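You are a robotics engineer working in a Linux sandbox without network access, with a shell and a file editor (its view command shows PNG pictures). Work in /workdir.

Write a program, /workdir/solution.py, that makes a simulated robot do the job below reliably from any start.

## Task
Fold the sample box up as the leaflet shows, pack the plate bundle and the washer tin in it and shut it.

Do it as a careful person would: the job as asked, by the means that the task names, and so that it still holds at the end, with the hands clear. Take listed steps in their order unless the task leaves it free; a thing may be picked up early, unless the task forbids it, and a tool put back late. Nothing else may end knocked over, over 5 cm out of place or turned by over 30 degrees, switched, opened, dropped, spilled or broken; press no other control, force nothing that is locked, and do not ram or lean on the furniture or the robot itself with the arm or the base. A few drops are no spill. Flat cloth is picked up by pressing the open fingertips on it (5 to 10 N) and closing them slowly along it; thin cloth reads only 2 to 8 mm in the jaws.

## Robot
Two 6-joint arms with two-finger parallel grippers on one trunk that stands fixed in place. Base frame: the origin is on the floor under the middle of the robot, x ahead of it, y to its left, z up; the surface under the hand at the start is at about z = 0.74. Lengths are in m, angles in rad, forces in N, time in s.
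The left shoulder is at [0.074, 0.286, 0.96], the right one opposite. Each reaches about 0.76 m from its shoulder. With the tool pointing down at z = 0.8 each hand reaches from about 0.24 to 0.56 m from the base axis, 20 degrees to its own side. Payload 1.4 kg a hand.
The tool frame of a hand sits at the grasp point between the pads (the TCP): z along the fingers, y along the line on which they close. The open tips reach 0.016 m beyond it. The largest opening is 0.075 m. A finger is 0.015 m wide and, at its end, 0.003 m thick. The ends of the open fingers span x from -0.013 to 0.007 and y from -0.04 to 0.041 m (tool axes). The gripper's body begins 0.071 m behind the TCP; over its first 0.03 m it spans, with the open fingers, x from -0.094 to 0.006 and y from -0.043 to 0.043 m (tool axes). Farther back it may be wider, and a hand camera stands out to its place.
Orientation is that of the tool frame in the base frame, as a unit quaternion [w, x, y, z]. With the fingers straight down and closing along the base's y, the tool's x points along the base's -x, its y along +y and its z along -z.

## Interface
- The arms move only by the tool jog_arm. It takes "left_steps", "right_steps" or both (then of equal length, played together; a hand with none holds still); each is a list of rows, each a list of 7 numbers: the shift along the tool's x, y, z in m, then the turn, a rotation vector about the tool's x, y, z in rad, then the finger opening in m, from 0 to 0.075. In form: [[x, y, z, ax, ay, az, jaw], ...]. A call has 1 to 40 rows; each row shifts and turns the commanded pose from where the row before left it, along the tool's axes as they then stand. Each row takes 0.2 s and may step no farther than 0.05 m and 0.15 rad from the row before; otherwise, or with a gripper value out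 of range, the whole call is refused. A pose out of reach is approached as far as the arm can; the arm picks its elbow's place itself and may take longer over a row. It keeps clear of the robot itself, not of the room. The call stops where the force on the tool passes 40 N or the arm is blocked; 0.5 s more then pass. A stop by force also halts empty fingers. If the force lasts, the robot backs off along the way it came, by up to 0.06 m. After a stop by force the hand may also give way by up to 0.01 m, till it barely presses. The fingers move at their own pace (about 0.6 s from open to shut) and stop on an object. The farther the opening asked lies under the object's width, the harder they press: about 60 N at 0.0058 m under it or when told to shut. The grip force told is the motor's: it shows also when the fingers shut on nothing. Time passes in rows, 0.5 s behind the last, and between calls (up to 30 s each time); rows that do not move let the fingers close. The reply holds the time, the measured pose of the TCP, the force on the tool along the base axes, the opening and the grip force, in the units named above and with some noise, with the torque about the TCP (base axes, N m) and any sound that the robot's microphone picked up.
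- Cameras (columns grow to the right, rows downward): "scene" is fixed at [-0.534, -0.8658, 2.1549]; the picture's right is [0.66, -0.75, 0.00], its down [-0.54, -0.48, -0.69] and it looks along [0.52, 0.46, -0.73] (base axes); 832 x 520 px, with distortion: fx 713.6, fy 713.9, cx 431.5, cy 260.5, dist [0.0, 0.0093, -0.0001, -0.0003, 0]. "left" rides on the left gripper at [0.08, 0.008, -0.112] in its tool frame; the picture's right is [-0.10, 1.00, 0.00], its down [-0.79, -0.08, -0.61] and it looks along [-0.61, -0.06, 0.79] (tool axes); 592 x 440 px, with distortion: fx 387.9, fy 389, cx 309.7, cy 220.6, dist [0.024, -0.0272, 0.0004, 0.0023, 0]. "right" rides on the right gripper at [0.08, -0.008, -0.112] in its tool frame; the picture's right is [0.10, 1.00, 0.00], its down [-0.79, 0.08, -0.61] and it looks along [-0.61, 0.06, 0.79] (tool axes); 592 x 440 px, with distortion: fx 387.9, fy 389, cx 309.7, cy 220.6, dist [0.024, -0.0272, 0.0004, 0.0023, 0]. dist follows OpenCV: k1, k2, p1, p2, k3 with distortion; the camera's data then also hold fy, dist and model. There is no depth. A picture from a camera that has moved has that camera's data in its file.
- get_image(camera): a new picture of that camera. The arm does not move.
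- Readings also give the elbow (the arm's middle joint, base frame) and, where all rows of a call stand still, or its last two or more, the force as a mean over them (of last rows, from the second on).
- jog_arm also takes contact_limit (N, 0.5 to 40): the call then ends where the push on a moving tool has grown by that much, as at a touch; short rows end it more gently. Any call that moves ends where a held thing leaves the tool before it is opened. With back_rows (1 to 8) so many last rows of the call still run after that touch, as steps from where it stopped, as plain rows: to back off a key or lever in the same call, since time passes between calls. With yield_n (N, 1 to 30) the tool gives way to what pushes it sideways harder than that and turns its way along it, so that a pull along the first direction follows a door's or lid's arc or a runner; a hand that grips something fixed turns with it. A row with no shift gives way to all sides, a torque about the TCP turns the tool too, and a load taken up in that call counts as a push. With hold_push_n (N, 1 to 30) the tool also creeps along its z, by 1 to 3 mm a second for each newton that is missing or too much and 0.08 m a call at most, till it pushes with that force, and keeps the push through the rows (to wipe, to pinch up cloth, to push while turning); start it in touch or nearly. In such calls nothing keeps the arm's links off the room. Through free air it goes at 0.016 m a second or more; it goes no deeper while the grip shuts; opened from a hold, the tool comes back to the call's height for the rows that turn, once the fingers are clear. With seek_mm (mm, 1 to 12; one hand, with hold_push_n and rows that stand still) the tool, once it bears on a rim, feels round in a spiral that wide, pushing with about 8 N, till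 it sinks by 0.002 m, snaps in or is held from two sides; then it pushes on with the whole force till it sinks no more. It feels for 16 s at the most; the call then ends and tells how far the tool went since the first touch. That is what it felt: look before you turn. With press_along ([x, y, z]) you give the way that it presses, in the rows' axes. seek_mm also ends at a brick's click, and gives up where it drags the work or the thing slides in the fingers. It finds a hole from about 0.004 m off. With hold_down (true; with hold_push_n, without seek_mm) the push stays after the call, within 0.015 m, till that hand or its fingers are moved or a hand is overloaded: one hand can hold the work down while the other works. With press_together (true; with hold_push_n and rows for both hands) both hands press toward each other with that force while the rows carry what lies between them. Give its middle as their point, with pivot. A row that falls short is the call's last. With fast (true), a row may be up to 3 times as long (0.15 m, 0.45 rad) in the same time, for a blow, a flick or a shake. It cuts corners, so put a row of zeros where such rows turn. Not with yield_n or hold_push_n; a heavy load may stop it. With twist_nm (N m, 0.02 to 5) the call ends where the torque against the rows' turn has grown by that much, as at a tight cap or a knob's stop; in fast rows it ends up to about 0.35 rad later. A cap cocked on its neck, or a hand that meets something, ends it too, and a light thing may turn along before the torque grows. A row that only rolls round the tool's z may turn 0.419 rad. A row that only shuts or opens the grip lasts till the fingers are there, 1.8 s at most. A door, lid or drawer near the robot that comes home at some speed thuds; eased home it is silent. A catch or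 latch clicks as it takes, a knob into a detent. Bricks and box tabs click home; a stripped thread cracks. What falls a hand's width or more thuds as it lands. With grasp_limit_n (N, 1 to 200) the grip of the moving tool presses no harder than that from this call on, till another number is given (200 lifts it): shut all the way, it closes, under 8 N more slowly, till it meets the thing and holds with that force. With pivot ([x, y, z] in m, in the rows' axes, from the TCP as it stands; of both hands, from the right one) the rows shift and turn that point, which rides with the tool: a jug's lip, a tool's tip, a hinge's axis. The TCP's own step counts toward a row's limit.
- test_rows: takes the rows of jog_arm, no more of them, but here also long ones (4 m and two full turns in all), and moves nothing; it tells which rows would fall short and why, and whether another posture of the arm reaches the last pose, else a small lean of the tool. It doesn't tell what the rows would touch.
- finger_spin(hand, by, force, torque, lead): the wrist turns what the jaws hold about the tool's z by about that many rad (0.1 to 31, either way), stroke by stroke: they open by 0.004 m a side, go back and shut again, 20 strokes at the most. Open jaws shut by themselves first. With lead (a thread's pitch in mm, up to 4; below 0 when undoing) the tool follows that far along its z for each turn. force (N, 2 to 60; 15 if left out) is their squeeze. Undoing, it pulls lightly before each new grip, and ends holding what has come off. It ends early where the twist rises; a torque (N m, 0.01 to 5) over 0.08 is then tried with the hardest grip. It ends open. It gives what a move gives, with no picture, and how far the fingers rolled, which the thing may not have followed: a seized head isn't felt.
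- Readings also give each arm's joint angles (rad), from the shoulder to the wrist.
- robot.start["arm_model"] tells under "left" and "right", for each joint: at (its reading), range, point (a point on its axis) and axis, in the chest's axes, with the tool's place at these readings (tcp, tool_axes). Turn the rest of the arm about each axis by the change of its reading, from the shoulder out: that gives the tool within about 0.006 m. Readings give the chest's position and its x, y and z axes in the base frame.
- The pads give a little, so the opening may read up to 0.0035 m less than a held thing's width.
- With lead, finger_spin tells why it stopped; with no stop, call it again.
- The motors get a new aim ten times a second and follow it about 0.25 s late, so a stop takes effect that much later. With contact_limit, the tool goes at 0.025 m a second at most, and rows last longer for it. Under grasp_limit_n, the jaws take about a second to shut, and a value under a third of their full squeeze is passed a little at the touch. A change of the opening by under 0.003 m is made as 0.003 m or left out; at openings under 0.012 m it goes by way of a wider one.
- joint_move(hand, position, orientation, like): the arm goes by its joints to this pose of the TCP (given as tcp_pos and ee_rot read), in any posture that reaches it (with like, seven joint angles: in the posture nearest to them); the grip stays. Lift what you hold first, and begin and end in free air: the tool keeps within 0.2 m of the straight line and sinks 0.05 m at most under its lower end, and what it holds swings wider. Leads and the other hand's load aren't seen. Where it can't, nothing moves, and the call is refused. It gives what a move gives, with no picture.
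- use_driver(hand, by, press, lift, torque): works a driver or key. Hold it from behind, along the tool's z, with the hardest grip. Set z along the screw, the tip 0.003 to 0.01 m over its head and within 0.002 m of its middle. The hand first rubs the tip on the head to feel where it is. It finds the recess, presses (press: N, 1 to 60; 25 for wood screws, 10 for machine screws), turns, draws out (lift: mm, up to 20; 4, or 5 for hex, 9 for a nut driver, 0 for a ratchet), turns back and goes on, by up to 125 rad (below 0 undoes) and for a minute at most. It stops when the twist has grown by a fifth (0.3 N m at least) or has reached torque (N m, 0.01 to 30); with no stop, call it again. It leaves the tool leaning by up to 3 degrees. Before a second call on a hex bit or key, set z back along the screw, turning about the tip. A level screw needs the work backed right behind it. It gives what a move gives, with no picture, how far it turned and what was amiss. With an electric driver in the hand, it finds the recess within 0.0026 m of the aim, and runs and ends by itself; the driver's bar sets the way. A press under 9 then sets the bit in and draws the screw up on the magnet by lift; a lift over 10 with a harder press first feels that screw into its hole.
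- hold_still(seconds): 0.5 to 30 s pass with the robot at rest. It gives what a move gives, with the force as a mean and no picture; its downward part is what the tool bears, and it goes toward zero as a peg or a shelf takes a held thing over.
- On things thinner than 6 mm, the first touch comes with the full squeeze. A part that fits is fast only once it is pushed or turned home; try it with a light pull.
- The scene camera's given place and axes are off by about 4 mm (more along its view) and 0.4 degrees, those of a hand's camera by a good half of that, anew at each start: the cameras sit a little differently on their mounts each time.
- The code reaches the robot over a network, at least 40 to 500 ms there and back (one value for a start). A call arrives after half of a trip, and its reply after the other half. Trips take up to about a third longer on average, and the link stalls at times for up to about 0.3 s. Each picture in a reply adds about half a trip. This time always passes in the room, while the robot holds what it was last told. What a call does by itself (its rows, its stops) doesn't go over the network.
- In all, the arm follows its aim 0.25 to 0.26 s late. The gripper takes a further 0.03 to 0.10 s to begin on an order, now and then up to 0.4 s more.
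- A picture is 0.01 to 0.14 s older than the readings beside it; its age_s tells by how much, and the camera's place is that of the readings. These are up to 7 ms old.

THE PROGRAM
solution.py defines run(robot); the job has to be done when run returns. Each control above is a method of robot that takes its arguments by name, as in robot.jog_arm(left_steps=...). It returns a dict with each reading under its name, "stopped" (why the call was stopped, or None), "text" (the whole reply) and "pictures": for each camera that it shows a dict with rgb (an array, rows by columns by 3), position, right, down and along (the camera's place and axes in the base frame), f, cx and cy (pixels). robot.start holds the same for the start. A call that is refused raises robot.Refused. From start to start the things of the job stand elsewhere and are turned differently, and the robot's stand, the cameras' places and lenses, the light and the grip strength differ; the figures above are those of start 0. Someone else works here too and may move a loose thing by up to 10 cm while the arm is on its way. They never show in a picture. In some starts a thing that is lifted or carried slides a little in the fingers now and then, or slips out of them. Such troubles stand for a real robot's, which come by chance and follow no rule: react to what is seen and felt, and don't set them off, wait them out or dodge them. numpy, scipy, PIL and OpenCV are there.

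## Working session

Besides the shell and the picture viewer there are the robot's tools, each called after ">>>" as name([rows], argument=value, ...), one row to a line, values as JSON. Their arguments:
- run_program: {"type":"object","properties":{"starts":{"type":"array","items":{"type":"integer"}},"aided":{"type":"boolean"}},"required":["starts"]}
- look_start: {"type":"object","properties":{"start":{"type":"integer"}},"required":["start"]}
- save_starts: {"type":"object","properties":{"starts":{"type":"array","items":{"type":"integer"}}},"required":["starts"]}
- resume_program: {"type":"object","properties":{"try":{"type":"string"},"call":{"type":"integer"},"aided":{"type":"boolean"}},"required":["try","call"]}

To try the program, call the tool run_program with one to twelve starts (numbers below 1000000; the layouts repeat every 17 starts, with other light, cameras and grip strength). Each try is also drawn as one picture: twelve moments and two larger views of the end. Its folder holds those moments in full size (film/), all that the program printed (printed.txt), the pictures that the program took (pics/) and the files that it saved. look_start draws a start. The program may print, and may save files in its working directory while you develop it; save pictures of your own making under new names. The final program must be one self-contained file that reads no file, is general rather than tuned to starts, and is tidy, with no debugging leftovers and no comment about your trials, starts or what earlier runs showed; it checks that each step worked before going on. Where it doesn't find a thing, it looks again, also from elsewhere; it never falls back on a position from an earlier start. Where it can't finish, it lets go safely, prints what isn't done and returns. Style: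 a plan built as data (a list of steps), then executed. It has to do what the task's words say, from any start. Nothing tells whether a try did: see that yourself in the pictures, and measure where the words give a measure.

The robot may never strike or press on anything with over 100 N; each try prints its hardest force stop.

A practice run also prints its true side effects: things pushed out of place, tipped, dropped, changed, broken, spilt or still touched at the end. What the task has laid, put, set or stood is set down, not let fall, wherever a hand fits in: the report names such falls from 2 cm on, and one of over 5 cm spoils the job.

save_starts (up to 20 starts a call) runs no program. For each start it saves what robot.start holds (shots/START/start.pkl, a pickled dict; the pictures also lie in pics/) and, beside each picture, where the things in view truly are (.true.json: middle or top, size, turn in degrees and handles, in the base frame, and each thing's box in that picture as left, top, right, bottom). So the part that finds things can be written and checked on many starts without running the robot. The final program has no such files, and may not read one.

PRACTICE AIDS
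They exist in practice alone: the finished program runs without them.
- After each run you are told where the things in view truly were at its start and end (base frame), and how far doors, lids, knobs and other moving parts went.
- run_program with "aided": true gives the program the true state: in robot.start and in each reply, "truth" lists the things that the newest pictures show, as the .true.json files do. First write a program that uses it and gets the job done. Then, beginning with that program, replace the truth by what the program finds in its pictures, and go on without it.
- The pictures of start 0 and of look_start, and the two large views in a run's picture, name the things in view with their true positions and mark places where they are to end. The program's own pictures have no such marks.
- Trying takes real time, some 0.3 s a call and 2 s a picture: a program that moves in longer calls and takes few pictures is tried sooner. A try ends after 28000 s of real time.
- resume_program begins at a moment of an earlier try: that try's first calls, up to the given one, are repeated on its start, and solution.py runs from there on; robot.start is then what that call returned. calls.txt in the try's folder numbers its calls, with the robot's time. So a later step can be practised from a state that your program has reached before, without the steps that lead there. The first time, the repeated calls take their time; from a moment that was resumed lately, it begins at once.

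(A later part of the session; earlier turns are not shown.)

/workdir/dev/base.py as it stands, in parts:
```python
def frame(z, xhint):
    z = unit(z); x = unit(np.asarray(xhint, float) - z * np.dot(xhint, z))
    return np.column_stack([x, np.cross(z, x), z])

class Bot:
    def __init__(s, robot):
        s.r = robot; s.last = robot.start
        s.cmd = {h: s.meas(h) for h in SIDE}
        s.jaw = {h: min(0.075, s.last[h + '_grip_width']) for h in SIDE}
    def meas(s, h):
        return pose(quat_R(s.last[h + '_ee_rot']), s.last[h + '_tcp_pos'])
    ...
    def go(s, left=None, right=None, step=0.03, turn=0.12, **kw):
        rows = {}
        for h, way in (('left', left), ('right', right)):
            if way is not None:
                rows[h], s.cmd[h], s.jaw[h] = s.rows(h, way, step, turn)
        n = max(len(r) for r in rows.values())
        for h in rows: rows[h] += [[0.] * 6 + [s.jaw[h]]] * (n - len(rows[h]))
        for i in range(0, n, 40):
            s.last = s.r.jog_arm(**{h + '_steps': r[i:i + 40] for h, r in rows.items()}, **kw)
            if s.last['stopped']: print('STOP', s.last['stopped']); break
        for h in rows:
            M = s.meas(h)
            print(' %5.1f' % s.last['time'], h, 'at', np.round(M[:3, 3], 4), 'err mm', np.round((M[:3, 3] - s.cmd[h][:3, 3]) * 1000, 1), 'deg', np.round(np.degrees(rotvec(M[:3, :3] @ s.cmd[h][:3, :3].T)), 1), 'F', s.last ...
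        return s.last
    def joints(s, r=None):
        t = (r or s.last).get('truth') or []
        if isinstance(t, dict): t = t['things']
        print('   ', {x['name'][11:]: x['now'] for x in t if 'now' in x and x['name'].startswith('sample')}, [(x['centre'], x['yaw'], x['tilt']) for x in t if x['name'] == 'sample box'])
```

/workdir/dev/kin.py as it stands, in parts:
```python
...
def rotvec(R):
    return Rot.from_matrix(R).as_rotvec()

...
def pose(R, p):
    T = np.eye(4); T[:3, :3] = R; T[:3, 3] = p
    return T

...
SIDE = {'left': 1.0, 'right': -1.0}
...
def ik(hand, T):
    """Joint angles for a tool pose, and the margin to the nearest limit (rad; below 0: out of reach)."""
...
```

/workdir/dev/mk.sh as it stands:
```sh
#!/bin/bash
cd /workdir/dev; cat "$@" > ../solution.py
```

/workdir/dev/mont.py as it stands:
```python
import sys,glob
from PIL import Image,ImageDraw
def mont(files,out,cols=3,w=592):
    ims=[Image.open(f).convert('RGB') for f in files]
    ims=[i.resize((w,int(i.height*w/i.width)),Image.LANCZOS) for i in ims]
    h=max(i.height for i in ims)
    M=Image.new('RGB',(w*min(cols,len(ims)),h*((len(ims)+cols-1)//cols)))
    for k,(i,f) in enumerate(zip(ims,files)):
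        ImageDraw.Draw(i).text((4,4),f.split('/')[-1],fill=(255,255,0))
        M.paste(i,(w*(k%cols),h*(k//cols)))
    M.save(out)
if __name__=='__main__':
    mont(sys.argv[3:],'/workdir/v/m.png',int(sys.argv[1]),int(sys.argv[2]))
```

>>> run_program(starts=[11])

```text
start 11: the program ran to its end; ended at 22 s after 12 calls; force stops 0; side effects: none; picture: runs/003_start11/film.png
truly, at the start (base frame, m): sample box middle [0.434, 0.087, 0.741], turned -180.0 degrees; plate bundle middle [0.375, -0.301, 0.748], turned -54.0 degrees; sample box inside top [0.434, 0.085, 0.743], turned -180.0 degrees; washer tin middle [0.567, -0.323, 0.748], turned -119.0 degrees; folded work shirt middle [0.49, 0.546, 0.769], turned -89.0 degrees; sample box inner wall middle [0.434, 0.257, 0.741], turned to -0.0 degrees (shut 90.0, open 0.0); sample box right front ear middle [0.32, 0.194, 0.741], turned to -0.0 degrees (shut 90.0, open 0.0); folded work shirt middle [0.507, 0.551, 0.749], turned -91.0 degrees; sample box wall top middle [0.434, 0.227, 0.741], turned to -0.0 degrees (shut 90.0, open 0.0); sample box front wall middle [0.434, 0.196, 0.741], turned to -0.0 degrees (shut 90.0, open 0.0); top tool cabinet drawer middle [-0.1, -0.717, 0.872], slid to 0.0 (shut 0.0, open 0.375); sample box lid flap middle [0.435, -0.226, 0.741], turned to 0.0 degrees (shut 90.0, open 0.0); sample box right side middle [0.32, 0.087, 0.741], turned to -0.0 degrees (shut 90.0, open 0.0); sample box left front ear middle [0.548, 0.195, 0.741], turned to -0.0 degrees (shut 90.0, open 0.0); second tool cabinet drawer middle [-0.1, -0.717, 0.779], slid to 0.0 (shut 0.0, open 0.375); sample box right lid wing middle [0.331, -0.13, 0.741], turned to 0.0 degrees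 (shut 90.0, open 0.0)
truly, at the end (base frame, m): sample box middle [0.434, 0.087, 0.741], turned -180.0 degrees; plate bundle middle [0.375, -0.301, 0.748], turned -54.0 degrees; sample box inside top [0.434, 0.085, 0.743], turned -180.0 degrees; washer tin middle [0.567, -0.323, 0.748], turned -119.0 degrees; sample box right lid wing middle [0.331, -0.13, 0.741], turned to 0.0 degrees (shut 90.0, open 0.0); sample box right back ear middle [0.32, -0.021, 0.741], turned to 0.0 degrees (shut 90.0, open 0.0); sample box right side middle [0.32, 0.087, 0.741], turned to -0.0 degrees (shut 90.0, open 0.0); sample box back wall middle [0.434, -0.022, 0.741], turned to -0.0 degrees (shut 90.0, open 0.0); sample box lid middle [0.435, -0.126, 0.741], turned to 0.0 degrees (shut 90.0, open 0.0); sample box lid flap middle [0.435, -0.226, 0.741], turned to 0.0 degrees (shut 90.0, open 0.0); sample box front wall middle [0.434, 0.196, 0.741], turned to -0.0 degrees (shut 90.0, open 0.0); sample box left lid wing middle [0.538, -0.129, 0.741], turned to 0.0 degrees (shut 90.0, open 0.0); sample box left back ear middle [0.548, -0.02, 0.741], turned to 0.0 degrees (shut 90.0, open 0.0); sample box left side middle [0.548, 0.087, 0.741], turned to -0.0 degrees (shut 90.0, open 0.0); sample box wall top middle [0.434, 0.227, 0.741], turned to -0.0 degrees (shut 90.0, open 0.0); sample box inner wall middle [0.434, 0.257, 0.741], turned to -0.0 degrees (shut 90.0, open 0.0)
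truly, parts that move: sample box inner wall turns from 90 (shut) to 0 (open) degrees: -0 at the start, -0 to -0 on the way, -0 at the end; sample box right front ear turns from 90 (shut) to 0 (open) degrees: -0 at the start, -0 to -0 on the way, -0 at the end; sample box wall top turns from 90 (shut) to 0 (open) degrees: -0 at the start, -0 to -0 on the way, -0 at the end; sample box front wall turns from 90 (shut) to 0 (open) degrees: -0 at the start, -0 to -0 on the way, -0 at the end; top tool cabinet drawer slides from 0 (shut) to 375 (open) mm: 0 at the start, 0 to 0 on the way, 0 at the end; sample box lid flap turns from 90 (shut) to 0 (open) degrees: 0 at the start, 0 to 0 on the way, 0 at the end; sample box right side turns from 90 (shut) to 0 (open) degrees: -0 at the start, -0 to -0 on the way, -0 at the end; sample box left front ear turns from 90 (shut) to 0 (open) degrees: -0 at the start, -0 to -0 on the way, -0 at the end
   2.8 left at [0.4586 0.2022 0.9305] err mm [-1.4  2.2  0.5] deg [0.1 0.1 0. ] F [-3.1, 0.3, -0.7] w 0.075 ik 0.48
   5.2 left at [0.3339 0.1501 0.9221] err mm [3.9 0.1 2.1] deg [-0.  -0.7 -0.2] F [-1.0, 0.0, -0.9] w 0.075 ik 0.16
   9.7 left at [0.3507 0.0212 0.9476] err mm [ 0.7  1.2 -2.4] deg [0.4 0.2 0.4] F [0.5, -0.9, 0.0] w 0.075 ik 0.68
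   9.7 right at [ 0.3514 -0.1507  0.9502] err mm [ 1.4 -0.7  0.2] deg [ 0.5 -0.3  0.1] F [-0.5, -0.2, 0.1] w 0.0 ik 0.27
  14.0 right at [ 0.3508 -0.1509  0.948 ] err mm [ 0.8 -0.9 -2. ] deg [-0.3  0.3 -0.2] F [0.0, 0.6, 0.3] w 0.0 ik 0.29
  20.6 right at [ 0.3502 -0.1494  0.9487] err mm [ 0.2  0.6 -1.3] deg [-0.1  0.3  0.3] F [0.4, 0.0, -0.6] w 0.0309 ik 0.30
```

```bash
cd /workdir; ls runs/003_start11 runs/003_start11/*; cat runs/003_start11/calls.txt | cut -c1-200; python3 dev/mont.py 3 592 $(ls runs/003_start11/pics/*.png | tail -7 | head -6)
```

```text
runs/003_start11/calls.txt
runs/003_start11/film.png
runs/003_start11/printed.txt
runs/003_start11/solution.py

runs/003_start11:
calls.txt
film
film.png
pics
printed.txt
solution.py

runs/003_start11/film:
00_0s.png
01_0s.png
02_5s.png
03_5s.png
04_14s.png
05_14s.png
06_21s.png
07_21s.png
08_21s.png
09_21s.png
10_22s.png
11_22s.png

runs/003_start11/pics:
000_left.json
000_left.png
000_right.json
000_right.png
000_scene.json
000_scene.png
002_left.json
002_left.png
005_left.json
005_left.png
007_left.json
007_left.png
010_left.json
010_left.png
011_right.json
011_right.png
014_left.json
014_left.png
015_scene.json
015_scene.png
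1 2.8 s jog_arm
2 3.1 s get_image
3 5.2 s jog_arm
4 5.6 s get_image
5 9.7 s jog_arm
6 10.1 s get_image
7 14.0 s jog_arm
8 14.4 s get_image
9 14.9 s get_image
10 20.6 s jog_arm
11 20.9 s get_image
12 21.5 s get_image
```

View /workdir/v/m.png

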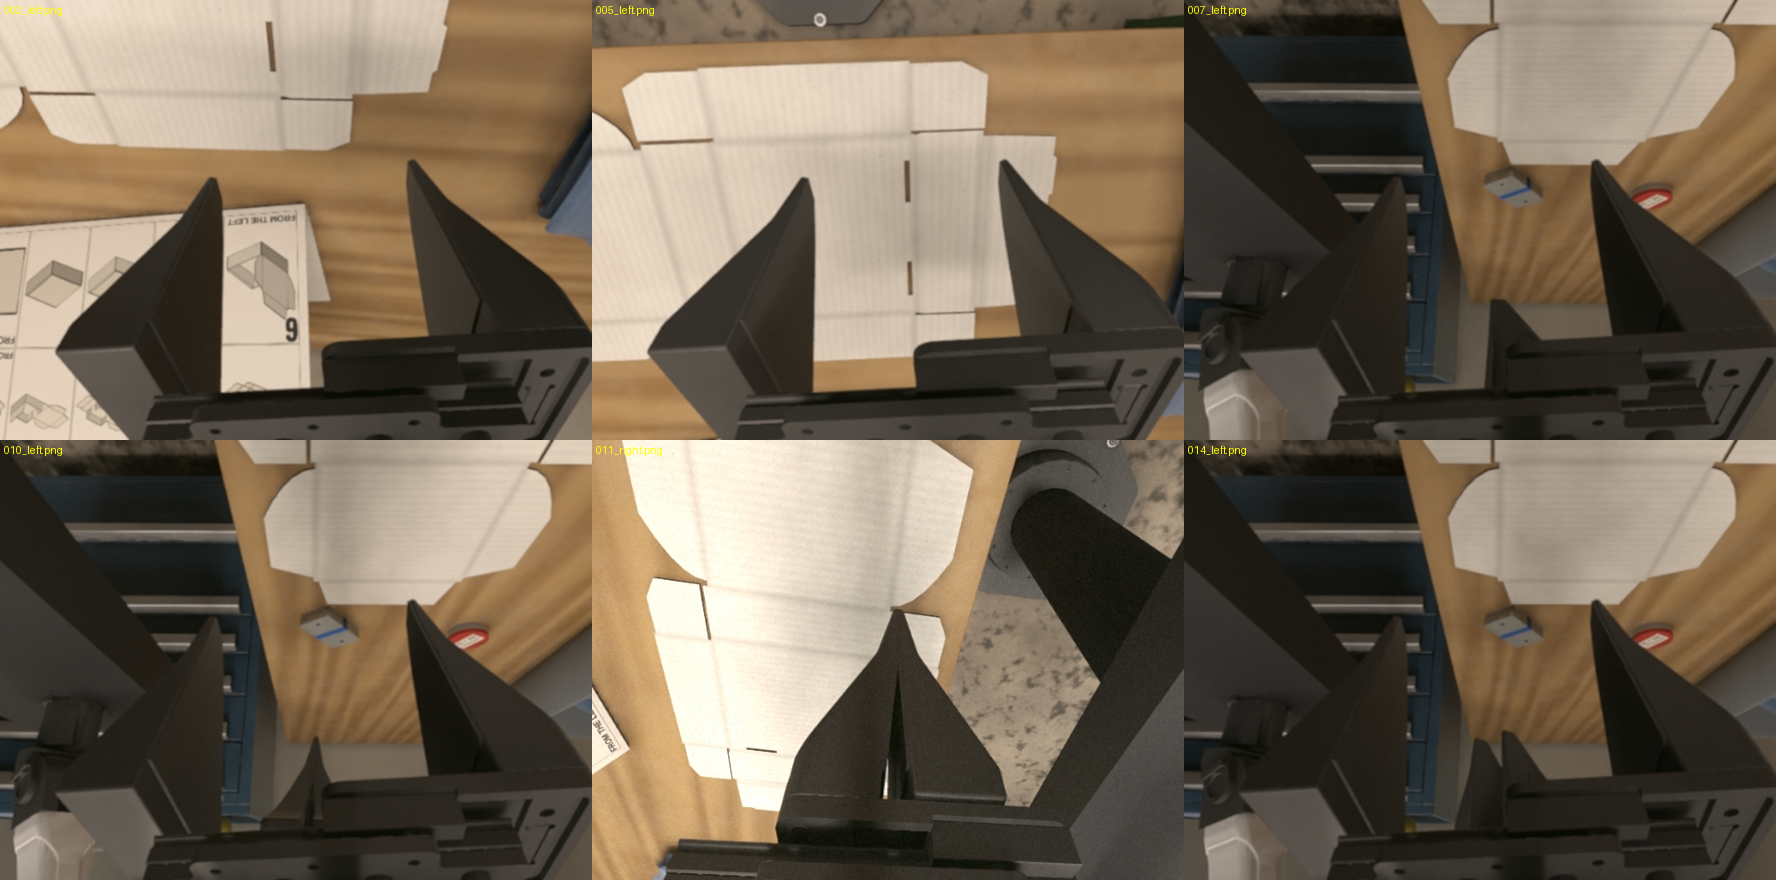

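```bash
cd /workdir/dev; cat > camlib.py <<'E'
import json,cv2,numpy as np
def loadpic(p):
    d=json.load(open(p[:-4]+'.json'))
    d={k:(np.array(v) if isinstance(v,list) else v) for k,v in d.items()}
    d['rgb']=cv2.imread(p)[:,:,::-1].copy(); return d
def proj(c,P):
    P=np.asarray(P,float)-c['position']
    x=P@c['right'];y=P@c['down'];z=P@c['along'];x=x/z;y=y/z
    k1,k2,p1,p2,k3=c['dist'];r=x*x+y*y;g=1+k1*r+k2*r*r+k3*r**3
    return np.stack([c['f']*(x*g+2*p1*x*y+p2*(r+2*x*x))+c['cx'],c['fy']*(y*g+p1*(r+2*y*y)+2*p2*x*y)+c['cy']],-1)
E
python3 - <<'E'
from camlib import *
outs=[]
for p,c0,yaw in(('../shots/11/pics/000_scene.png',(0.434,0.087),-179.8),('../shots/9/pics/000_scene.png',(0.492,0.219),170)):
    c=loadpic(p);a=np.radians(yaw)
    S=3
    v,u=np.meshgrid(np.arange(-215*S,350*S)/S/1000,np.arange(-160*S,160*S)/S/1000)
    P=np.stack([c0[0]+u*np.cos(a)-v*np.sin(a),c0[1]+u*np.sin(a)+v*np.cos(a),0*u+0.743],-1)
    m=proj(c,P).astype(np.float32)
    im=cv2.remap(c['rgb'][:,:,::-1].copy(),m[...,0],m[...,1],cv2.INTER_CUBIC)
    for y in range(-200,350,20):
        cv2.line(im,((y+215)*S,0),((y+215)*S,8),(255,0,0));cv2.putText(im,str(y),((y+215)*S-12,22),0,.4,(255,0,0))
    for x in range(-140,160,20):
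        cv2.line(im,(0,(x+160)*S),(8,(x+160)*S),(255,0,0));cv2.putText(im,str(x),(10,(x+160)*S+4),0,.4,(255,0,0))
    outs.append(im)
cv2.imwrite('../v/rect.png',outs[1])
E
```

```text
(no output)
```

View /workdir/v/rect.png

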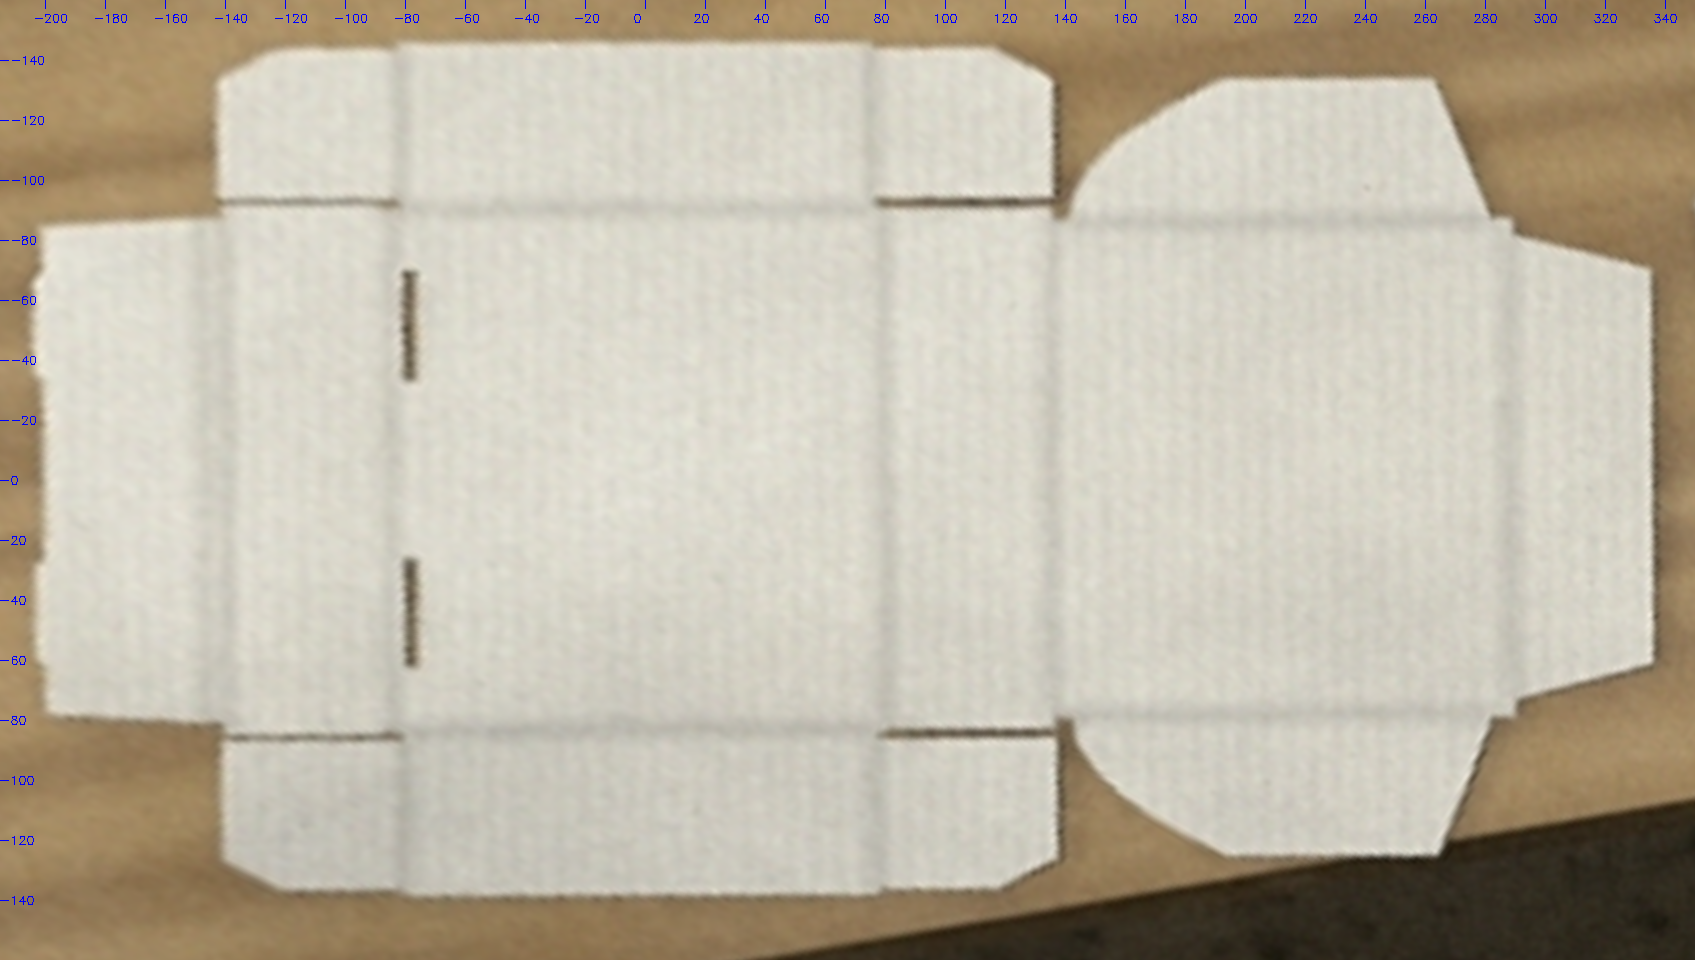

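```bash
cd /workdir/dev; cat > e3.py <<'E'
def tip(R, p):
    return pose(R, np.asarray(p, float) - R @ [0, 0, 0.016])
def run(robot):
    b = Bot(robot)
    RL = frame([0.0, -0.3, -1], Y - 0.5 * X)
    RR = frame([0.55, 0.2, -1], -Y)
    b.go(left=[(tip(RL, [0.46, 0.14, 0.85]), 0.0), (tip(RL, [0.46, 0.14, 0.755]), 0.0)], right=[(tip(RR, [0.275, 0.04, 0.87]), 0.0), (tip(RR, [0.275, 0.04, 0.755]), 0.0)])
    for z in np.arange(0.750, 0.729, -0.003):
        b.go(left=[(tip(RL, [0.46, 0.14, z]), 0.0)], right=[(tip(RR, [0.275, 0.04, z]), 0.0)])
    b.go(right=[(tip(RR, [0.275, 0.04, 0.738]), 0.0)])
    robot.get_image(camera='right')
    for x in np.arange(0.280, 0.305, 0.004):
        b.go(right=[(tip(RR, [x, 0.04, 0.738]), 0.0)])
    b.joints(robot.get_image(camera='right'))
    for a in (5, 10, 15, 25, 35, 50, 65, 80, 90):
        t = np.radians(a); r = 0.0435
        b.go(right=[(tip(RR, [0.3475 - r * np.cos(t), 0.04, 0.740 + r * np.sin(t)]), 0.0)]); b.joints()
    b.joints(robot.get_image(camera='right'))
    b.go(right=[(tip(RR, [0.28, 0.04, 0.80]), 0.0)]); b.joints()
    b.joints(robot.get_image(camera='scene'))
E
python3 - <<'E'
import re
s=open('/workdir/dev/base.py').read()
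s=s.replace("""print(' %5.1f' % s.last['time'], h, 'at', np.round(M[:3, 3], 4), 'err mm', np.round((M[:3, 3] - s.cmd[h][:3, 3]) * 1000, 1), 'deg', np.round(np.degrees(rotvec(M[:3, :3] @ s.cmd[h][:3, :3].T)), 1), 'F', s.last[h + '_contact_force'], 'w', s.last[h + '_grip_width'], 'ik %.2f' % ik(h, s.cmd[h])[1])""",
"""tp = (M @ [0, 0, 0.016, 1])[:3]; tc = (s.cmd[h] @ [0, 0, 0.016, 1])[:3]
            print('%.0f' % s.last['time'], h[0], 'tip %.1f %.1f %.1f' % tuple(tp * 1000), 'err %.1f %.1f %.1f' % tuple((tp - tc) * 1000), 'F %.1f %.1f %.1f' % tuple(s.last[h + '_contact_force']), 'w %.1f' % (s.last[h + '_grip_width'] * 1000), '' if ik(h, s.cmd[h])[1] > 0.05 else 'IK!')""")
s=s.replace("""{x['name'][11:]: x['now'] for x in t if 'now' in x and x['name'].startswith('sample')}""","""{x['name'][11:]: x['now'] for x in t if abs(x.get('now', 0)) > 0.5 and x['name'].startswith('sample')}""")
open('/workdir/dev/base.py','w').write(s)
E
./mk.sh kin.py base.py e3.py
```

```text
(no output)
```

>>> run_program(starts=[11], aided=true)

```text
start 11: the program ran to its end; ended at 37 s after 31 calls; force stops 0; side effects: sample box is still touched; picture: runs/004_start11/film.png
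truly, at the start (base frame, m): sample box middle [0.434, 0.087, 0.741], turned -180.0 degrees; plate bundle middle [0.375, -0.301, 0.748], turned -54.0 degrees; sample box inside top [0.434, 0.085, 0.743], turned -180.0 degrees; washer tin middle [0.567, -0.323, 0.748], turned -119.0 degrees; folded work shirt middle [0.49, 0.546, 0.769], turned -89.0 degrees; sample box inner wall middle [0.434, 0.257, 0.741], turned to -0.0 degrees (shut 90.0, open 0.0); sample box right front ear middle [0.32, 0.194, 0.741], turned to -0.0 degrees (shut 90.0, open 0.0); folded work shirt middle [0.507, 0.551, 0.749], turned -91.0 degrees; sample box wall top middle [0.434, 0.227, 0.741], turned to -0.0 degrees (shut 90.0, open 0.0); sample box front wall middle [0.434, 0.196, 0.741], turned to -0.0 degrees (shut 90.0, open 0.0); top tool cabinet drawer middle [-0.1, -0.717, 0.872], slid to 0.0 (shut 0.0, open 0.375); sample box lid flap middle [0.435, -0.226, 0.741], turned to 0.0 degrees (shut 90.0, open 0.0); sample box right side middle [0.32, 0.087, 0.741], turned to -0.0 degrees (shut 90.0, open 0.0); sample box left front ear middle [0.548, 0.195, 0.741], turned to -0.0 degrees (shut 90.0, open 0.0); second tool cabinet drawer middle [-0.1, -0.717, 0.779], slid to 0.0 (shut 0.0, open 0.375); sample box right lid wing middle [0.331, -0.13, 0.741], turned to 0.0 degrees (shut 90.0, open 0.0)
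truly, at the end (base frame, m): sample box middle [0.44, 0.085, 0.741], turned -177.0 degrees; plate bundle middle [0.375, -0.301, 0.748], turned -54.0 degrees; sample box inside top [0.44, 0.083, 0.743], turned -177.0 degrees; washer tin middle [0.567, -0.323, 0.748], turned -119.0 degrees; sample box front wall middle [0.434, 0.194, 0.742], turned to 0.0 degrees (shut 90.0, open 0.0); sample box wall top middle [0.432, 0.225, 0.742], turned to -0.0 degrees (shut 90.0, open 0.0); sample box right side middle [0.326, 0.079, 0.742], turned to 0.0 degrees (shut 90.0, open 0.0); sample box left front ear middle [0.548, 0.199, 0.742], turned to 0.0 degrees (shut 90.0, open 0.0); sample box left side middle [0.554, 0.091, 0.742], turned to 0.0 degrees (shut 90.0, open 0.0); sample box right back ear middle [0.332, -0.029, 0.742], turned to 0.0 degrees (shut 90.0, open 0.0); sample box inner wall middle [0.43, 0.255, 0.742], turned to -0.0 degrees (shut 90.0, open 0.0); sample box right front ear middle [0.32, 0.186, 0.742], turned to 0.0 degrees (shut 90.0, open 0.0); sample box back wall middle [0.446, -0.024, 0.741], turned to 0.0 degrees (shut 90.0, open 0.0); sample box left back ear middle [0.559, -0.016, 0.742], turned to 0.0 degrees (shut 90.0, open 0.0); sample box right lid wing middle [0.348, -0.137, 0.742], turned to 0.0 degrees (shut 90.0, open 0.0); sample box lid middle [0.451, -0.128, 0.741], turned to -0.0 degrees (shut 90.0, open 0.0)
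truly, parts that move: sample box inner wall turns from 90 (shut) to 0 (open) degrees: -0 at the start, -0 to -0 on the way, -0 at the end; sample box right front ear turns from 90 (shut) to 0 (open) degrees: -0 at the start, -0 to -0 on the way, 0 at the end; sample box wall top turns from 90 (shut) to 0 (open) degrees: -0 at the start, -0 to -0 on the way, -0 at the end; sample box front wall turns from 90 (shut) to 0 (open) degrees: -0 at the start, -0 to -0 on the way, 0 at the end; top tool cabinet drawer slides from 0 (shut) to 375 (open) mm: 0 at the start, 0 to 0 on the way, 0 at the end; sample box lid flap turns from 90 (shut) to 0 (open) degrees: 0 at the start, 0 to 0 on the way, 0 at the end; sample box right side turns from 90 (shut) to 0 (open) degrees: -0 at the start, -0 to -0 on the way, 0 at the end; sample box left front ear turns from 90 (shut) to 0 (open) degrees: -0 at the start, -0 to -0 on the way, 0 at the end
 0.0 
9 r tip 275.9 39.5 746.2 err 0.9 -0.5 2.2 F -0.3 -0.5 0.7 w 0.0 
10 l tip 461.4 140.3 744.8 err 1.4 0.3 3.8 F 0.4 -0.1 0.7 w 0.0 
10 r tip 274.1 40.5 742.2 err -0.9 0.5 1.2 F -0.2 -1.0 0.1 w 0.0 
11 l tip 461.4 140.3 744.5 err 1.4 0.3 6.5 F -0.8 0.6 1.3 w 0.0 
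11 r tip 274.4 39.5 739.3 err -0.6 -0.5 1.3 F -0.6 -0.5 0.1 w 0.0 
12 l tip 461.5 140.3 743.9 err 1.5 0.3 8.9 F -2.2 0.6 3.5 w 0.0 
12 r tip 274.9 39.2 739.1 err -0.1 -0.8 4.1 F 0.4 0.1 2.4 w 0.0 
13 l tip 461.4 140.1 743.9 err 1.4 0.1 11.9 F -1.0 0.5 5.1 w 0.0 
13 r tip 275.3 38.7 738.7 err 0.3 -1.3 6.7 F -1.9 -1.4 4.3 w 0.0 
14 l tip 461.4 140.1 743.6 err 1.4 0.1 14.6 F 0.4 0.2 6.4 w 0.0 
14 r tip 275.5 38.7 738.4 err 0.5 -1.3 9.4 F -3.9 -2.8 7.5 w 0.0 
15 r tip 275.3 38.9 739.3 err 0.3 -1.1 1.3 F -0.5 -0.2 0.6 w 0.0 
17 r tip 277.2 38.6 739.2 err -2.8 -1.4 1.2 F 0.0 0.0 -0.1 w 0.0 
18 r tip 282.6 37.1 739.2 err -1.4 -2.9 1.2 F -0.6 -0.7 0.1 w 0.0 
19 r tip 286.4 38.6 739.0 err -1.6 -1.4 1.0 F -1.2 -1.3 0.2 w 0.0 
20 r tip 286.9 38.6 739.1 err -5.1 -1.4 1.1 F -2.6 -0.5 1.9 w 0.0 
21 r tip 287.5 39.0 738.9 err -8.5 -1.0 0.9 F -3.9 -1.5 2.6 w 0.0 
22 r tip 288.4 39.6 739.0 err -11.6 -0.4 1.0 F -4.8 -0.1 2.8 w 0.0 
23 r tip 289.8 40.5 739.1 err -14.2 0.5 1.1 F -4.6 -0.8 3.5 w 0.0 
    {} [([0.436, 0.086, 0.741], -179.0, 0)]
25 r tip 292.2 39.4 739.7 err -12.0 -0.6 -4.1 F -1.8 0.4 0.0 w 0.0 
    {} [([0.437, 0.086, 0.741], -178.0, 0)]
26 r tip 294.4 37.6 740.4 err -10.3 -2.4 -7.1 F -1.2 1.0 -1.5 w 0.0 
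    {} [([0.439, 0.085, 0.741], -177.0, 0)]
27 r tip 299.6 37.0 745.1 err -5.9 -3.0 -6.1 F 0.2 -0.6 -1.2 w 0.0 
    {} [([0.44, 0.085, 0.741], -177.0, 0)]
28 r tip 305.2 40.3 754.0 err -2.8 0.3 -4.4 F 0.5 -0.4 -0.7 w 0.0 
    {} [([0.44, 0.085, 0.741], -177.0, 0)]
29 r tip 308.7 39.0 759.5 err -3.1 -1.0 -5.4 F -0.9 0.6 -0.6 w 0.0 
    {} [([0.44, 0.085, 0.741], -177.0, 0)]
30 r tip 317.4 38.9 768.2 err -2.1 -1.1 -5.2 F -0.6 0.7 0.1 w 0.0 
    {} [([0.44, 0.085, 0.741], -177.0, 0)]
32 r tip 327.8 38.0 775.1 err -1.3 -2.0 -4.3 F -0.7 -0.4 -0.1 w 0.0 
    {} [([0.44, 0.085, 0.741], -177.0, 0)]
33 r tip 339.3 39.2 780.3 err -0.6 -0.8 -2.5 F -1.1 -2.1 -0.4 w 0.0 
    {} [([0.44, 0.085, 0.741], -177.0, 0)]
34 r tip 348.0 40.7 784.9 err 0.5 0.7 1.4 F -0.8 -1.4 -0.2 w 0.0 
    {} [([0.44, 0.085, 0.741], -177.0, 0)]
    {} [([0.44, 0.085, 0.741], -177.0, 0)]
36 r tip 280.9 42.7 796.5 err 0.9 2.7 -3.5 F 0.1 0.6 -0.8 w 0.0 
    {} [([0.44, 0.085, 0.741], -177.0, 0)]
    {} [([0.44, 0.085, 0.741], -177.0, 0)]
```

```bash
cd /workdir/dev; python3 - <<'E'
s=open('base.py').read()
s=s.replace("""        for h in rows:
            M = s.meas(h)
""","""        s.log.append(({h: s.cmd[h].copy() for h in SIDE}, {k: v for k, v in s.last.items() if k != 'pictures'}))
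        import pickle; pickle.dump(s.log, open('log.pkl', 'wb'))
        for h in ([] if s.quiet else rows):
            M = s.meas(h)
""").replace("s.r = robot;","s.r = robot; s.log = []; s.quiet = False;")
s+='''
def tip(R, p, y=0.0):
    return pose(R, np.asarray(p, float) - R @ [0, y, 0.016])
def truth(r, name):
    t = r.get('truth') or []
    if isinstance(t, dict): t = t['things']
    return next((x for x in t if x['name'] == name), None)
'''
open('base.py','w').write(s)
E
cat > e4.py <<'E'
def run(robot):
    b = Bot(robot)
    RL = frame([0.0, 0.0, -1], -X + 0.0 * Y)
    b.go(left=[(tip(RL, [0.47, 0.10, 0.85]), 0.075), (tip(RL, [0.47, 0.10, 0.75]), 0.075)])
    b.go(left=[(tip(RL, [0.47, 0.10, 0.73]), 0.075)])
    b.go(left=[(tip(RL, [0.47, 0.10, 0.712]), 0.075)])
    for RR, jaw, yy in ((frame([1, 0.0, -1], -Y), 0.0, 0), (frame([0.6, 0.0, -1], -Y), 0.04, 0.02), (frame([0.3, 0.0, -1], -Y), 0.04, 0.02)):
        print('VARIANT', RR[:, 1])
        b.quiet = True
        b.go(right=[(tip(RR, [0.275, 0.06, 0.85], yy), jaw), (tip(RR, [0.275, 0.06, 0.75], yy), jaw)])
        b.quiet = False
        b.go(right=[(tip(RR, [0.278, 0.06, 0.735], yy), jaw)])
        b.go(right=[(tip(RR, [0.295, 0.06, 0.738], yy), jaw)])
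        for x, z in ((0.305, 0.741), (0.310, 0.746), (0.310, 0.752), (0.310, 0.758), (0.310, 0.765), (0.315, 0.775)):
            b.go(right=[(tip(RR, [x, 0.06, z], yy), jaw)]); b.joints()
        robot.get_image(camera='right')
        b.quiet = True
        b.go(right=[(tip(RR, [0.27, 0.06, 0.79], yy), jaw), (tip(RR, [0.27, 0.06, 0.85], yy), jaw)]); b.joints()
E
./mk.sh kin.py base.py e4.py
```

```text
(no output)
```

>>> run_program(starts=[11], aided=true)

```text
start 11: the program ran to its end; ended at 49 s after 36 calls; force stops 0; side effects: sample box is still touched; picture: runs/005_start11/film.png
truly, at the start (base frame, m): sample box middle [0.434, 0.087, 0.741], turned -180.0 degrees; plate bundle middle [0.375, -0.301, 0.748], turned -54.0 degrees; sample box inside top [0.434, 0.085, 0.743], turned -180.0 degrees; washer tin middle [0.567, -0.323, 0.748], turned -119.0 degrees; folded work shirt middle [0.49, 0.546, 0.769], turned -89.0 degrees; sample box inner wall middle [0.434, 0.257, 0.741], turned to -0.0 degrees (shut 90.0, open 0.0); sample box right front ear middle [0.32, 0.194, 0.741], turned to -0.0 degrees (shut 90.0, open 0.0); folded work shirt middle [0.507, 0.551, 0.749], turned -91.0 degrees; sample box wall top middle [0.434, 0.227, 0.741], turned to -0.0 degrees (shut 90.0, open 0.0); sample box front wall middle [0.434, 0.196, 0.741], turned to -0.0 degrees (shut 90.0, open 0.0); top tool cabinet drawer middle [-0.1, -0.717, 0.872], slid to 0.0 (shut 0.0, open 0.375); sample box lid flap middle [0.435, -0.226, 0.741], turned to 0.0 degrees (shut 90.0, open 0.0); sample box right side middle [0.32, 0.087, 0.741], turned to -0.0 degrees (shut 90.0, open 0.0); sample box left front ear middle [0.548, 0.195,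 0.741], turned to -0.0 degrees (shut 90.0, open 0.0); second tool cabinet drawer middle [-0.1, -0.717, 0.779], slid to 0.0 (shut 0.0, open 0.375); sample box right lid wing middle [0.331, -0.13, 0.741], turned to 0.0 degrees (shut 90.0, open 0.0)
truly, at the end (base frame, m): sample box middle [0.434, 0.087, 0.741], turned -180.0 degrees; plate bundle middle [0.375, -0.301, 0.748], turned -54.0 degrees; sample box inside top [0.434, 0.085, 0.743], turned -180.0 degrees; washer tin middle [0.567, -0.323, 0.748], turned -119.0 degrees; sample box left side middle [0.549, 0.087, 0.742], turned to 0.0 degrees (shut 90.0, open 0.0); sample box front wall middle [0.434, 0.196, 0.742], turned to -0.0 degrees (shut 90.0, open 0.0); sample box left front ear middle [0.548, 0.195, 0.742], turned to -0.0 degrees (shut 90.0, open 0.0); sample box wall top middle [0.434, 0.227, 0.742], turned to -0.0 degrees (shut 90.0, open 0.0); sample box back wall middle [0.435, -0.023, 0.741], turned to 0.0 degrees (shut 90.0, open 0.0); sample box left back ear middle [0.549, -0.021, 0.742], turned to 0.0 degrees (shut 90.0, open 0.0); sample box right side middle [0.32, 0.087, 0.742], turned to 0.0 degrees (shut 90.0, open 0.0); sample box inner wall middle [0.434, 0.257, 0.742], turned to -0.0 degrees (shut 90.0, open 0.0); sample box right front ear middle [0.32, 0.194, 0.742], turned to -0.0 degrees (shut 90.0, open 0.0); sample box right back ear middle [0.321, -0.021, 0.742], turned to 0.0 degrees (shut 90.0, open 0.0); sample box lid middle [0.435, -0.127, 0.742], turned to -0.0 degrees (shut 90.0, open 0.0); sample box left lid wing middle [0.538, -0.13, 0.741], turned to 0.0 degrees (shut 90.0, open 0.0)
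truly, parts that move: sample box inner wall turns from 90 (shut) to 0 (open) degrees: -0 at the start, -0 to -0 on the way, -0 at the end; sample box right front ear turns from 90 (shut) to 0 (open) degrees: -0 at the start, -0 to -0 on the way, -0 at the end; sample box wall top turns from 90 (shut) to 0 (open) degrees: -0 at the start, -0 to -0 on the way, -0 at the end; sample box front wall turns from 90 (shut) to 0 (open) degrees: -0 at the start, -0 to -0 on the way, -0 at the end; top tool cabinet drawer slides from 0 (shut) to 375 (open) mm: 0 at the start, 0 to 0 on the way, 0 at the end; sample box lid flap turns from 90 (shut) to 0 (open) degrees: 0 at the start, 0 to 0 on the way, 0 at the end; sample box right side turns from 90 (shut) to 0 (open) degrees: -0 at the start, -0 to -0 on the way, 0 at the end; sample box left front ear turns from 90 (shut) to 0 (open) degrees: -0 at the start, -0 to -0 on the way, -0 at the end
 -1.4 52.7 F -0.8 1.4 -0.5 w 0.0 
    {} [([0.434, 0.087, 0.741], -180.0, 0)]
16 r tip 305.2 57.0 795.4 err -4.8 -3.0 49.4 F 0.3 0.4 0.1 w 0.0 
    {} [([0.434, 0.087, 0.741], -180.0, 0)]
17 r tip 305.5 58.5 800.4 err -4.5 -1.5 48.4 F -0.4 0.2 0.5 w 0.0 
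    {} [([0.434, 0.087, 0.741], -180.0, 0)]
19 r tip 305.6 58.8 805.8 err -4.4 -1.2 47.8 F 0.0 0.5 0.1 w 0.0 
    {} [([0.434, 0.087, 0.741], -180.0, 0)]
20 r tip 305.3 59.3 812.8 err -4.7 -0.7 47.8 F -0.2 1.5 -0.2 w 0.0 
    {} [([0.434, 0.087, 0.741], -180.0, 0)]
21 r tip 310.2 59.6 823.5 err -4.8 -0.4 48.5 F -0.3 -0.2 -0.9 w 0.0 
    {} [([0.434, 0.087, 0.741], -180.0, 0)]
    {} [([0.434, 0.087, 0.741], -180.0, 0)]
VARIANT [-0.85749293  0.         -0.51449576]
26 r tip 279.5 61.5 907.3 err -15.6 1.5 162.0 F -0.9 -0.5 0.0 w 39.9 
27 r tip 279.5 61.4 907.4 err -32.6 1.4 159.1 F 0.2 0.3 -0.2 w 39.9 
28 r tip 279.5 61.4 907.4 err -42.6 1.4 156.1 F 0.0 -0.7 0.3 w 39.9 
    {} [([0.434, 0.087, 0.741], -180.0, 0)]
29 r tip 279.5 61.4 907.4 err -47.6 1.4 151.1 F 0.0 -0.6 0.1 w 39.9 
    {} [([0.434, 0.087, 0.741], -180.0, 0)]
30 r tip 279.1 59.9 909.8 err -48.1 -0.1 147.5 F 0.2 -1.3 0.2 w 39.9 
    {} [([0.434, 0.087, 0.741], -180.0, 0)]
31 r tip 279.1 60.1 914.1 err -48.1 0.1 145.8 F -0.4 -0.2 -1.1 w 39.9 
    {} [([0.434, 0.087, 0.741], -180.0, 0)]
32 r tip 278.0 60.3 921.4 err -49.2 0.3 146.1 F 1.4 1.1 0.0 w 39.9 
    {} [([0.434, 0.087, 0.741], -180.0, 0)]
34 r tip 281.1 60.9 931.8 err -51.1 0.9 146.5 F 0.0 0.0 -0.5 w 39.9 
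    {} [([0.434, 0.087, 0.741], -180.0, 0)]
    {} [([0.434, 0.087, 0.741], -180.0, 0)]
VARIANT [-0.95782629  0.         -0.28734789]
39 r tip 246.7 61.3 908.2 err -50.5 1.3 167.4 F 0.3 -0.4 0.2 w 39.9 
40 r tip 246.7 61.3 908.2 err -67.5 1.3 164.4 F -0.7 0.5 -0.4 w 39.9 
41 r tip 246.7 61.2 908.2 err -77.5 1.2 161.4 F -0.2 0.7 0.1 w 39.9 
    {} [([0.434, 0.087, 0.741], -180.0, 0)]
42 r tip 250.8 60.8 912.6 err -78.4 0.8 160.8 F 0.2 1.2 -0.3 w 39.9 
    {} [([0.434, 0.087, 0.741], -180.0, 0)]
44 r tip 249.9 60.9 918.1 err -79.3 0.9 160.4 F -0.9 -1.1 -1.3 w 39.9 
    {} [([0.434, 0.087, 0.741], -180.0, 0)]
45 r tip 249.7 61.3 924.5 err -79.4 1.3 160.7 F -0.1 -1.2 0.0 w 39.9 
    {} [([0.434, 0.087, 0.741], -180.0, 0)]
46 r tip 249.6 61.2 930.7 err -79.6 1.2 160.0 F -0.1 -1.3 0.0 w 39.9 
    {} [([0.434, 0.087, 0.741], -180.0, 0)]
47 r tip 252.3 61.7 942.2 err -81.8 1.7 161.4 F -0.2 -1.4 -0.6 w 39.9 
    {} [([0.434, 0.087, 0.741], -180.0, 0)]
    {} [([0.434, 0.087, 0.741], -180.0, 0)]
```

```bash
cd /workdir; head -14 runs/005_start11/printed.txt; python3 - <<'E'
import pickle
L=pickle.load(open('runs/005_start11/log.pkl','rb'))
for i in (3,4,13):
    print([l for l in L[i][1]['text'].split('\n') if not l.startswith(('left_','right_','chest'))], [k for k in L[i][1] if not k.startswith(('left_','right_','chest'))])
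E
```

```text
4 l tip 471.2 100.0 753.9 err 1.2 0.0 3.9 F -2.5 0.5 0.5 w 75.0 
6 l tip 472.5 99.6 743.9 err 2.5 -0.4 13.9 F 2.4 -0.2 4.0 w 75.0 
7 l tip 473.0 101.1 741.6 err 3.0 1.1 29.6 F -1.3 1.6 9.7 w 74.8 
VARIANT [-0.70710678  0.         -0.70710678]
13 r tip 274.2 60.9 790.1 err -3.8 0.9 55.1 F 0.1 0.1 0.5 w 0.0 
14 r tip 291.2 58.0 791.8 err -3.8 -2.0 53.8 F 0.2 -0.6 -0.2 w 0.0 
15 r tip 299.8 58.6 793.7 err -5.2 -1.4 52.7 F -0.8 1.4 -0.5 w 0.0 
    {} [([0.434, 0.087, 0.741], -180.0, 0)]
16 r tip 305.2 57.0 795.4 err -4.8 -3.0 49.4 F 0.3 0.4 0.1 w 0.0 
    {} [([0.434, 0.087, 0.741], -180.0, 0)]
17 r tip 305.5 58.5 800.4 err -4.5 -1.5 48.4 F -0.4 0.2 0.5 w 0.0 
    {} [([0.434, 0.087, 0.741], -180.0, 0)]
19 r tip 305.6 58.8 805.8 err -4.4 -1.2 47.8 F 0.0 0.5 0.1 w 0.0 
    {} [([0.434, 0.087, 0.741], -180.0, 0)]
['time: 11.9', "right hand out of reach, approached as far as the arm can: row 22 (row 22: the arm would meet the robot's body; short by 0.013 m and 0.0 rad)", "right joints allow a turn about the tool's z of: [0.175, 0.0]"] ['stopped', 'text', 'time', 'right hand out of reach, approached as far as the arm can', "right joints allow a turn about the tool's z of", 'truth']
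['time: 13.1', "right hand out of reach, approached as far as the arm can: row 1 (row 1: the arm would meet the robot's body; short by 0.015 m and 0.0 rad)", "right joints allow a turn about the tool's z of: [0.175, 0.0]"] ['stopped', 'text', 'time', 'right hand out of reach, approached as far as the arm can', "right joints allow a turn about the tool's z of", 'truth']
['time: 24.6', 'right hand out of reach, approached as far as the arm can: row 3 (row 3: the arm would meet the other arm; short by 0.01 m and 0.087 rad)', "right joints allow a turn about the tool's z of: [0.0, -1.745]"] ['stopped', 'text', 'time', 'right hand out of reach, approached as far as the arm can', "right joints allow a turn about the tool's z of", 'truth']
```

View /workdir/runs/005_start11/film.png

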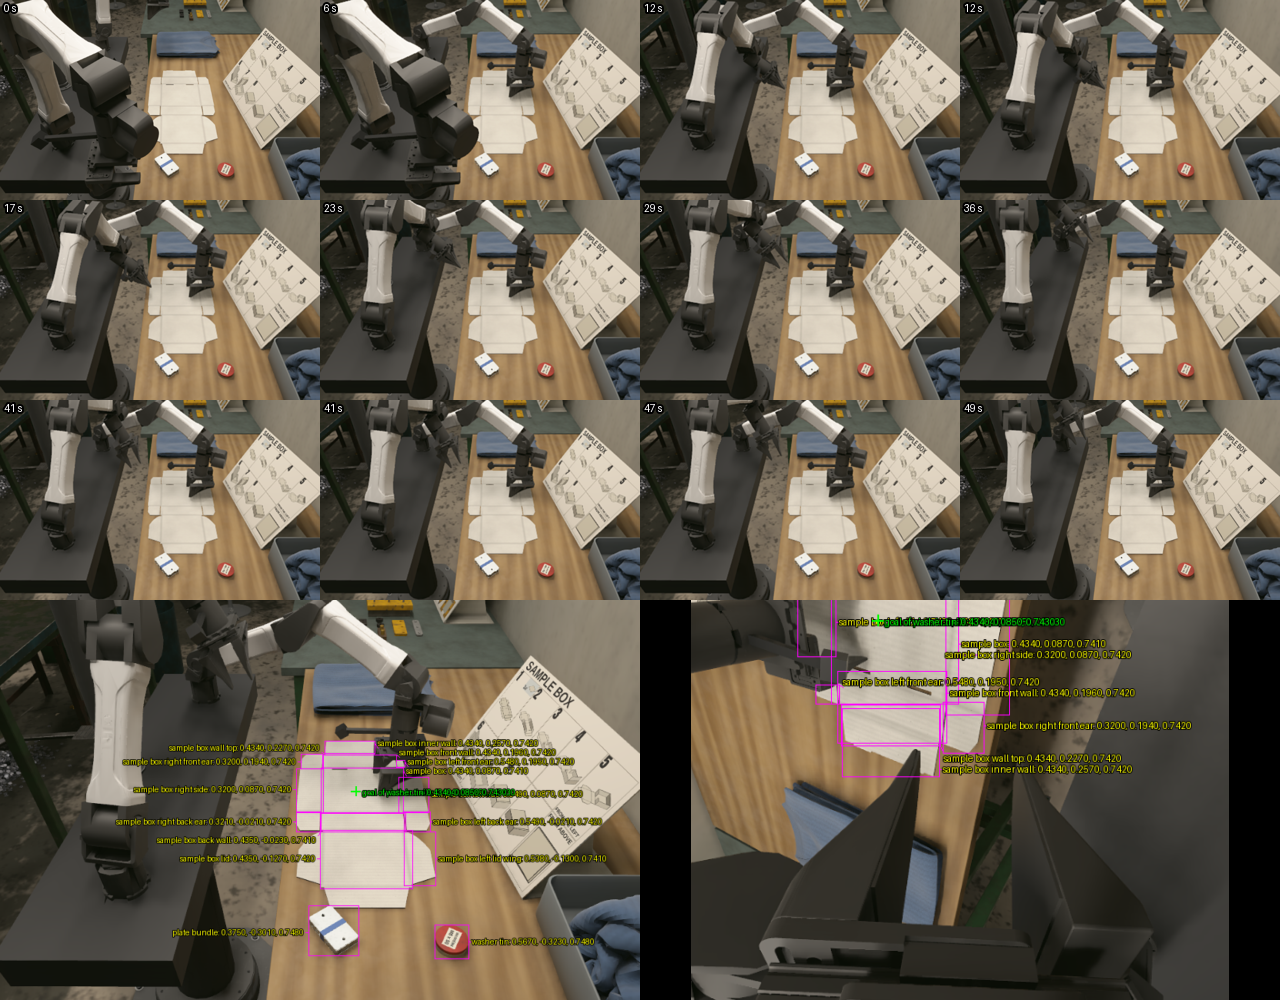

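```bash
cd /workdir/dev; python3 - <<'E'
s=open('base.py').read()
s=s.replace("""            if s.last['stopped']: print('STOP', s.last['stopped']); break
""","""            for l in s.last['text'].split('\\n'):
                if not l.startswith(('left_', 'right_', 'chest', 'time')) and 'joints allow' not in l: print('!!', l)
            if 'out of reach' in s.last['text']: raise SystemExit
            if s.last['stopped']: print('STOP', s.last['stopped']); break
""")
open('base.py','w').write(s)
E
cat > e4.py <<'E'
def run(robot):
    b = Bot(robot)
    RL = frame([0.3, -0.2, -1], -X + 0.8 * Y)
    b.go(left=[(tip(RL, [0.51, 0.11, 0.85]), 0.075), (tip(RL, [0.51, 0.11, 0.75]), 0.075)])
    RL = frame([0.0, 0.0, -1], -X + 0.8 * Y)
    b.go(left=[(tip(RL, [0.50, 0.12, 0.76]), 0.075), (tip(RL, [0.50, 0.12, 0.708]), 0.075)])
    for RR, jaw, yy in ((frame([0.9, 0.0, -1], -Y), 0.0, 0), (frame([0.6, 0.0, -1], -Y), 0.04, 0.02), (frame([0.3, 0.0, -1], -Y), 0.04, 0.02)):
        print('VARIANT', RR[:, 1])
        b.quiet = True
        b.go(right=[(tip(RR, [0.32, 0.05, 0.87], yy), jaw), (tip(RR, [0.32, 0.05, 0.75], yy), jaw)])
        b.quiet = False
        b.go(right=[(tip(RR, [0.323, 0.05, 0.735], yy), jaw)])
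        b.go(right=[(tip(RR, [0.340, 0.05, 0.738], yy), jaw)])
        for x, z in ((0.350, 0.742), (0.355, 0.748), (0.355, 0.754), (0.355, 0.760), (0.36, 0.770)):
            b.go(right=[(tip(RR, [x, 0.05, z], yy), jaw)]); b.joints()
        robot.get_image(camera='right')
        b.quiet = True
        b.go(right=[(tip(RR, [0.32, 0.05, 0.79], yy), jaw), (tip(RR, [0.32, 0.05, 0.85], yy), jaw)]); b.joints()
E
./mk.sh kin.py base.py e4.py
```

```text
(no output)
```

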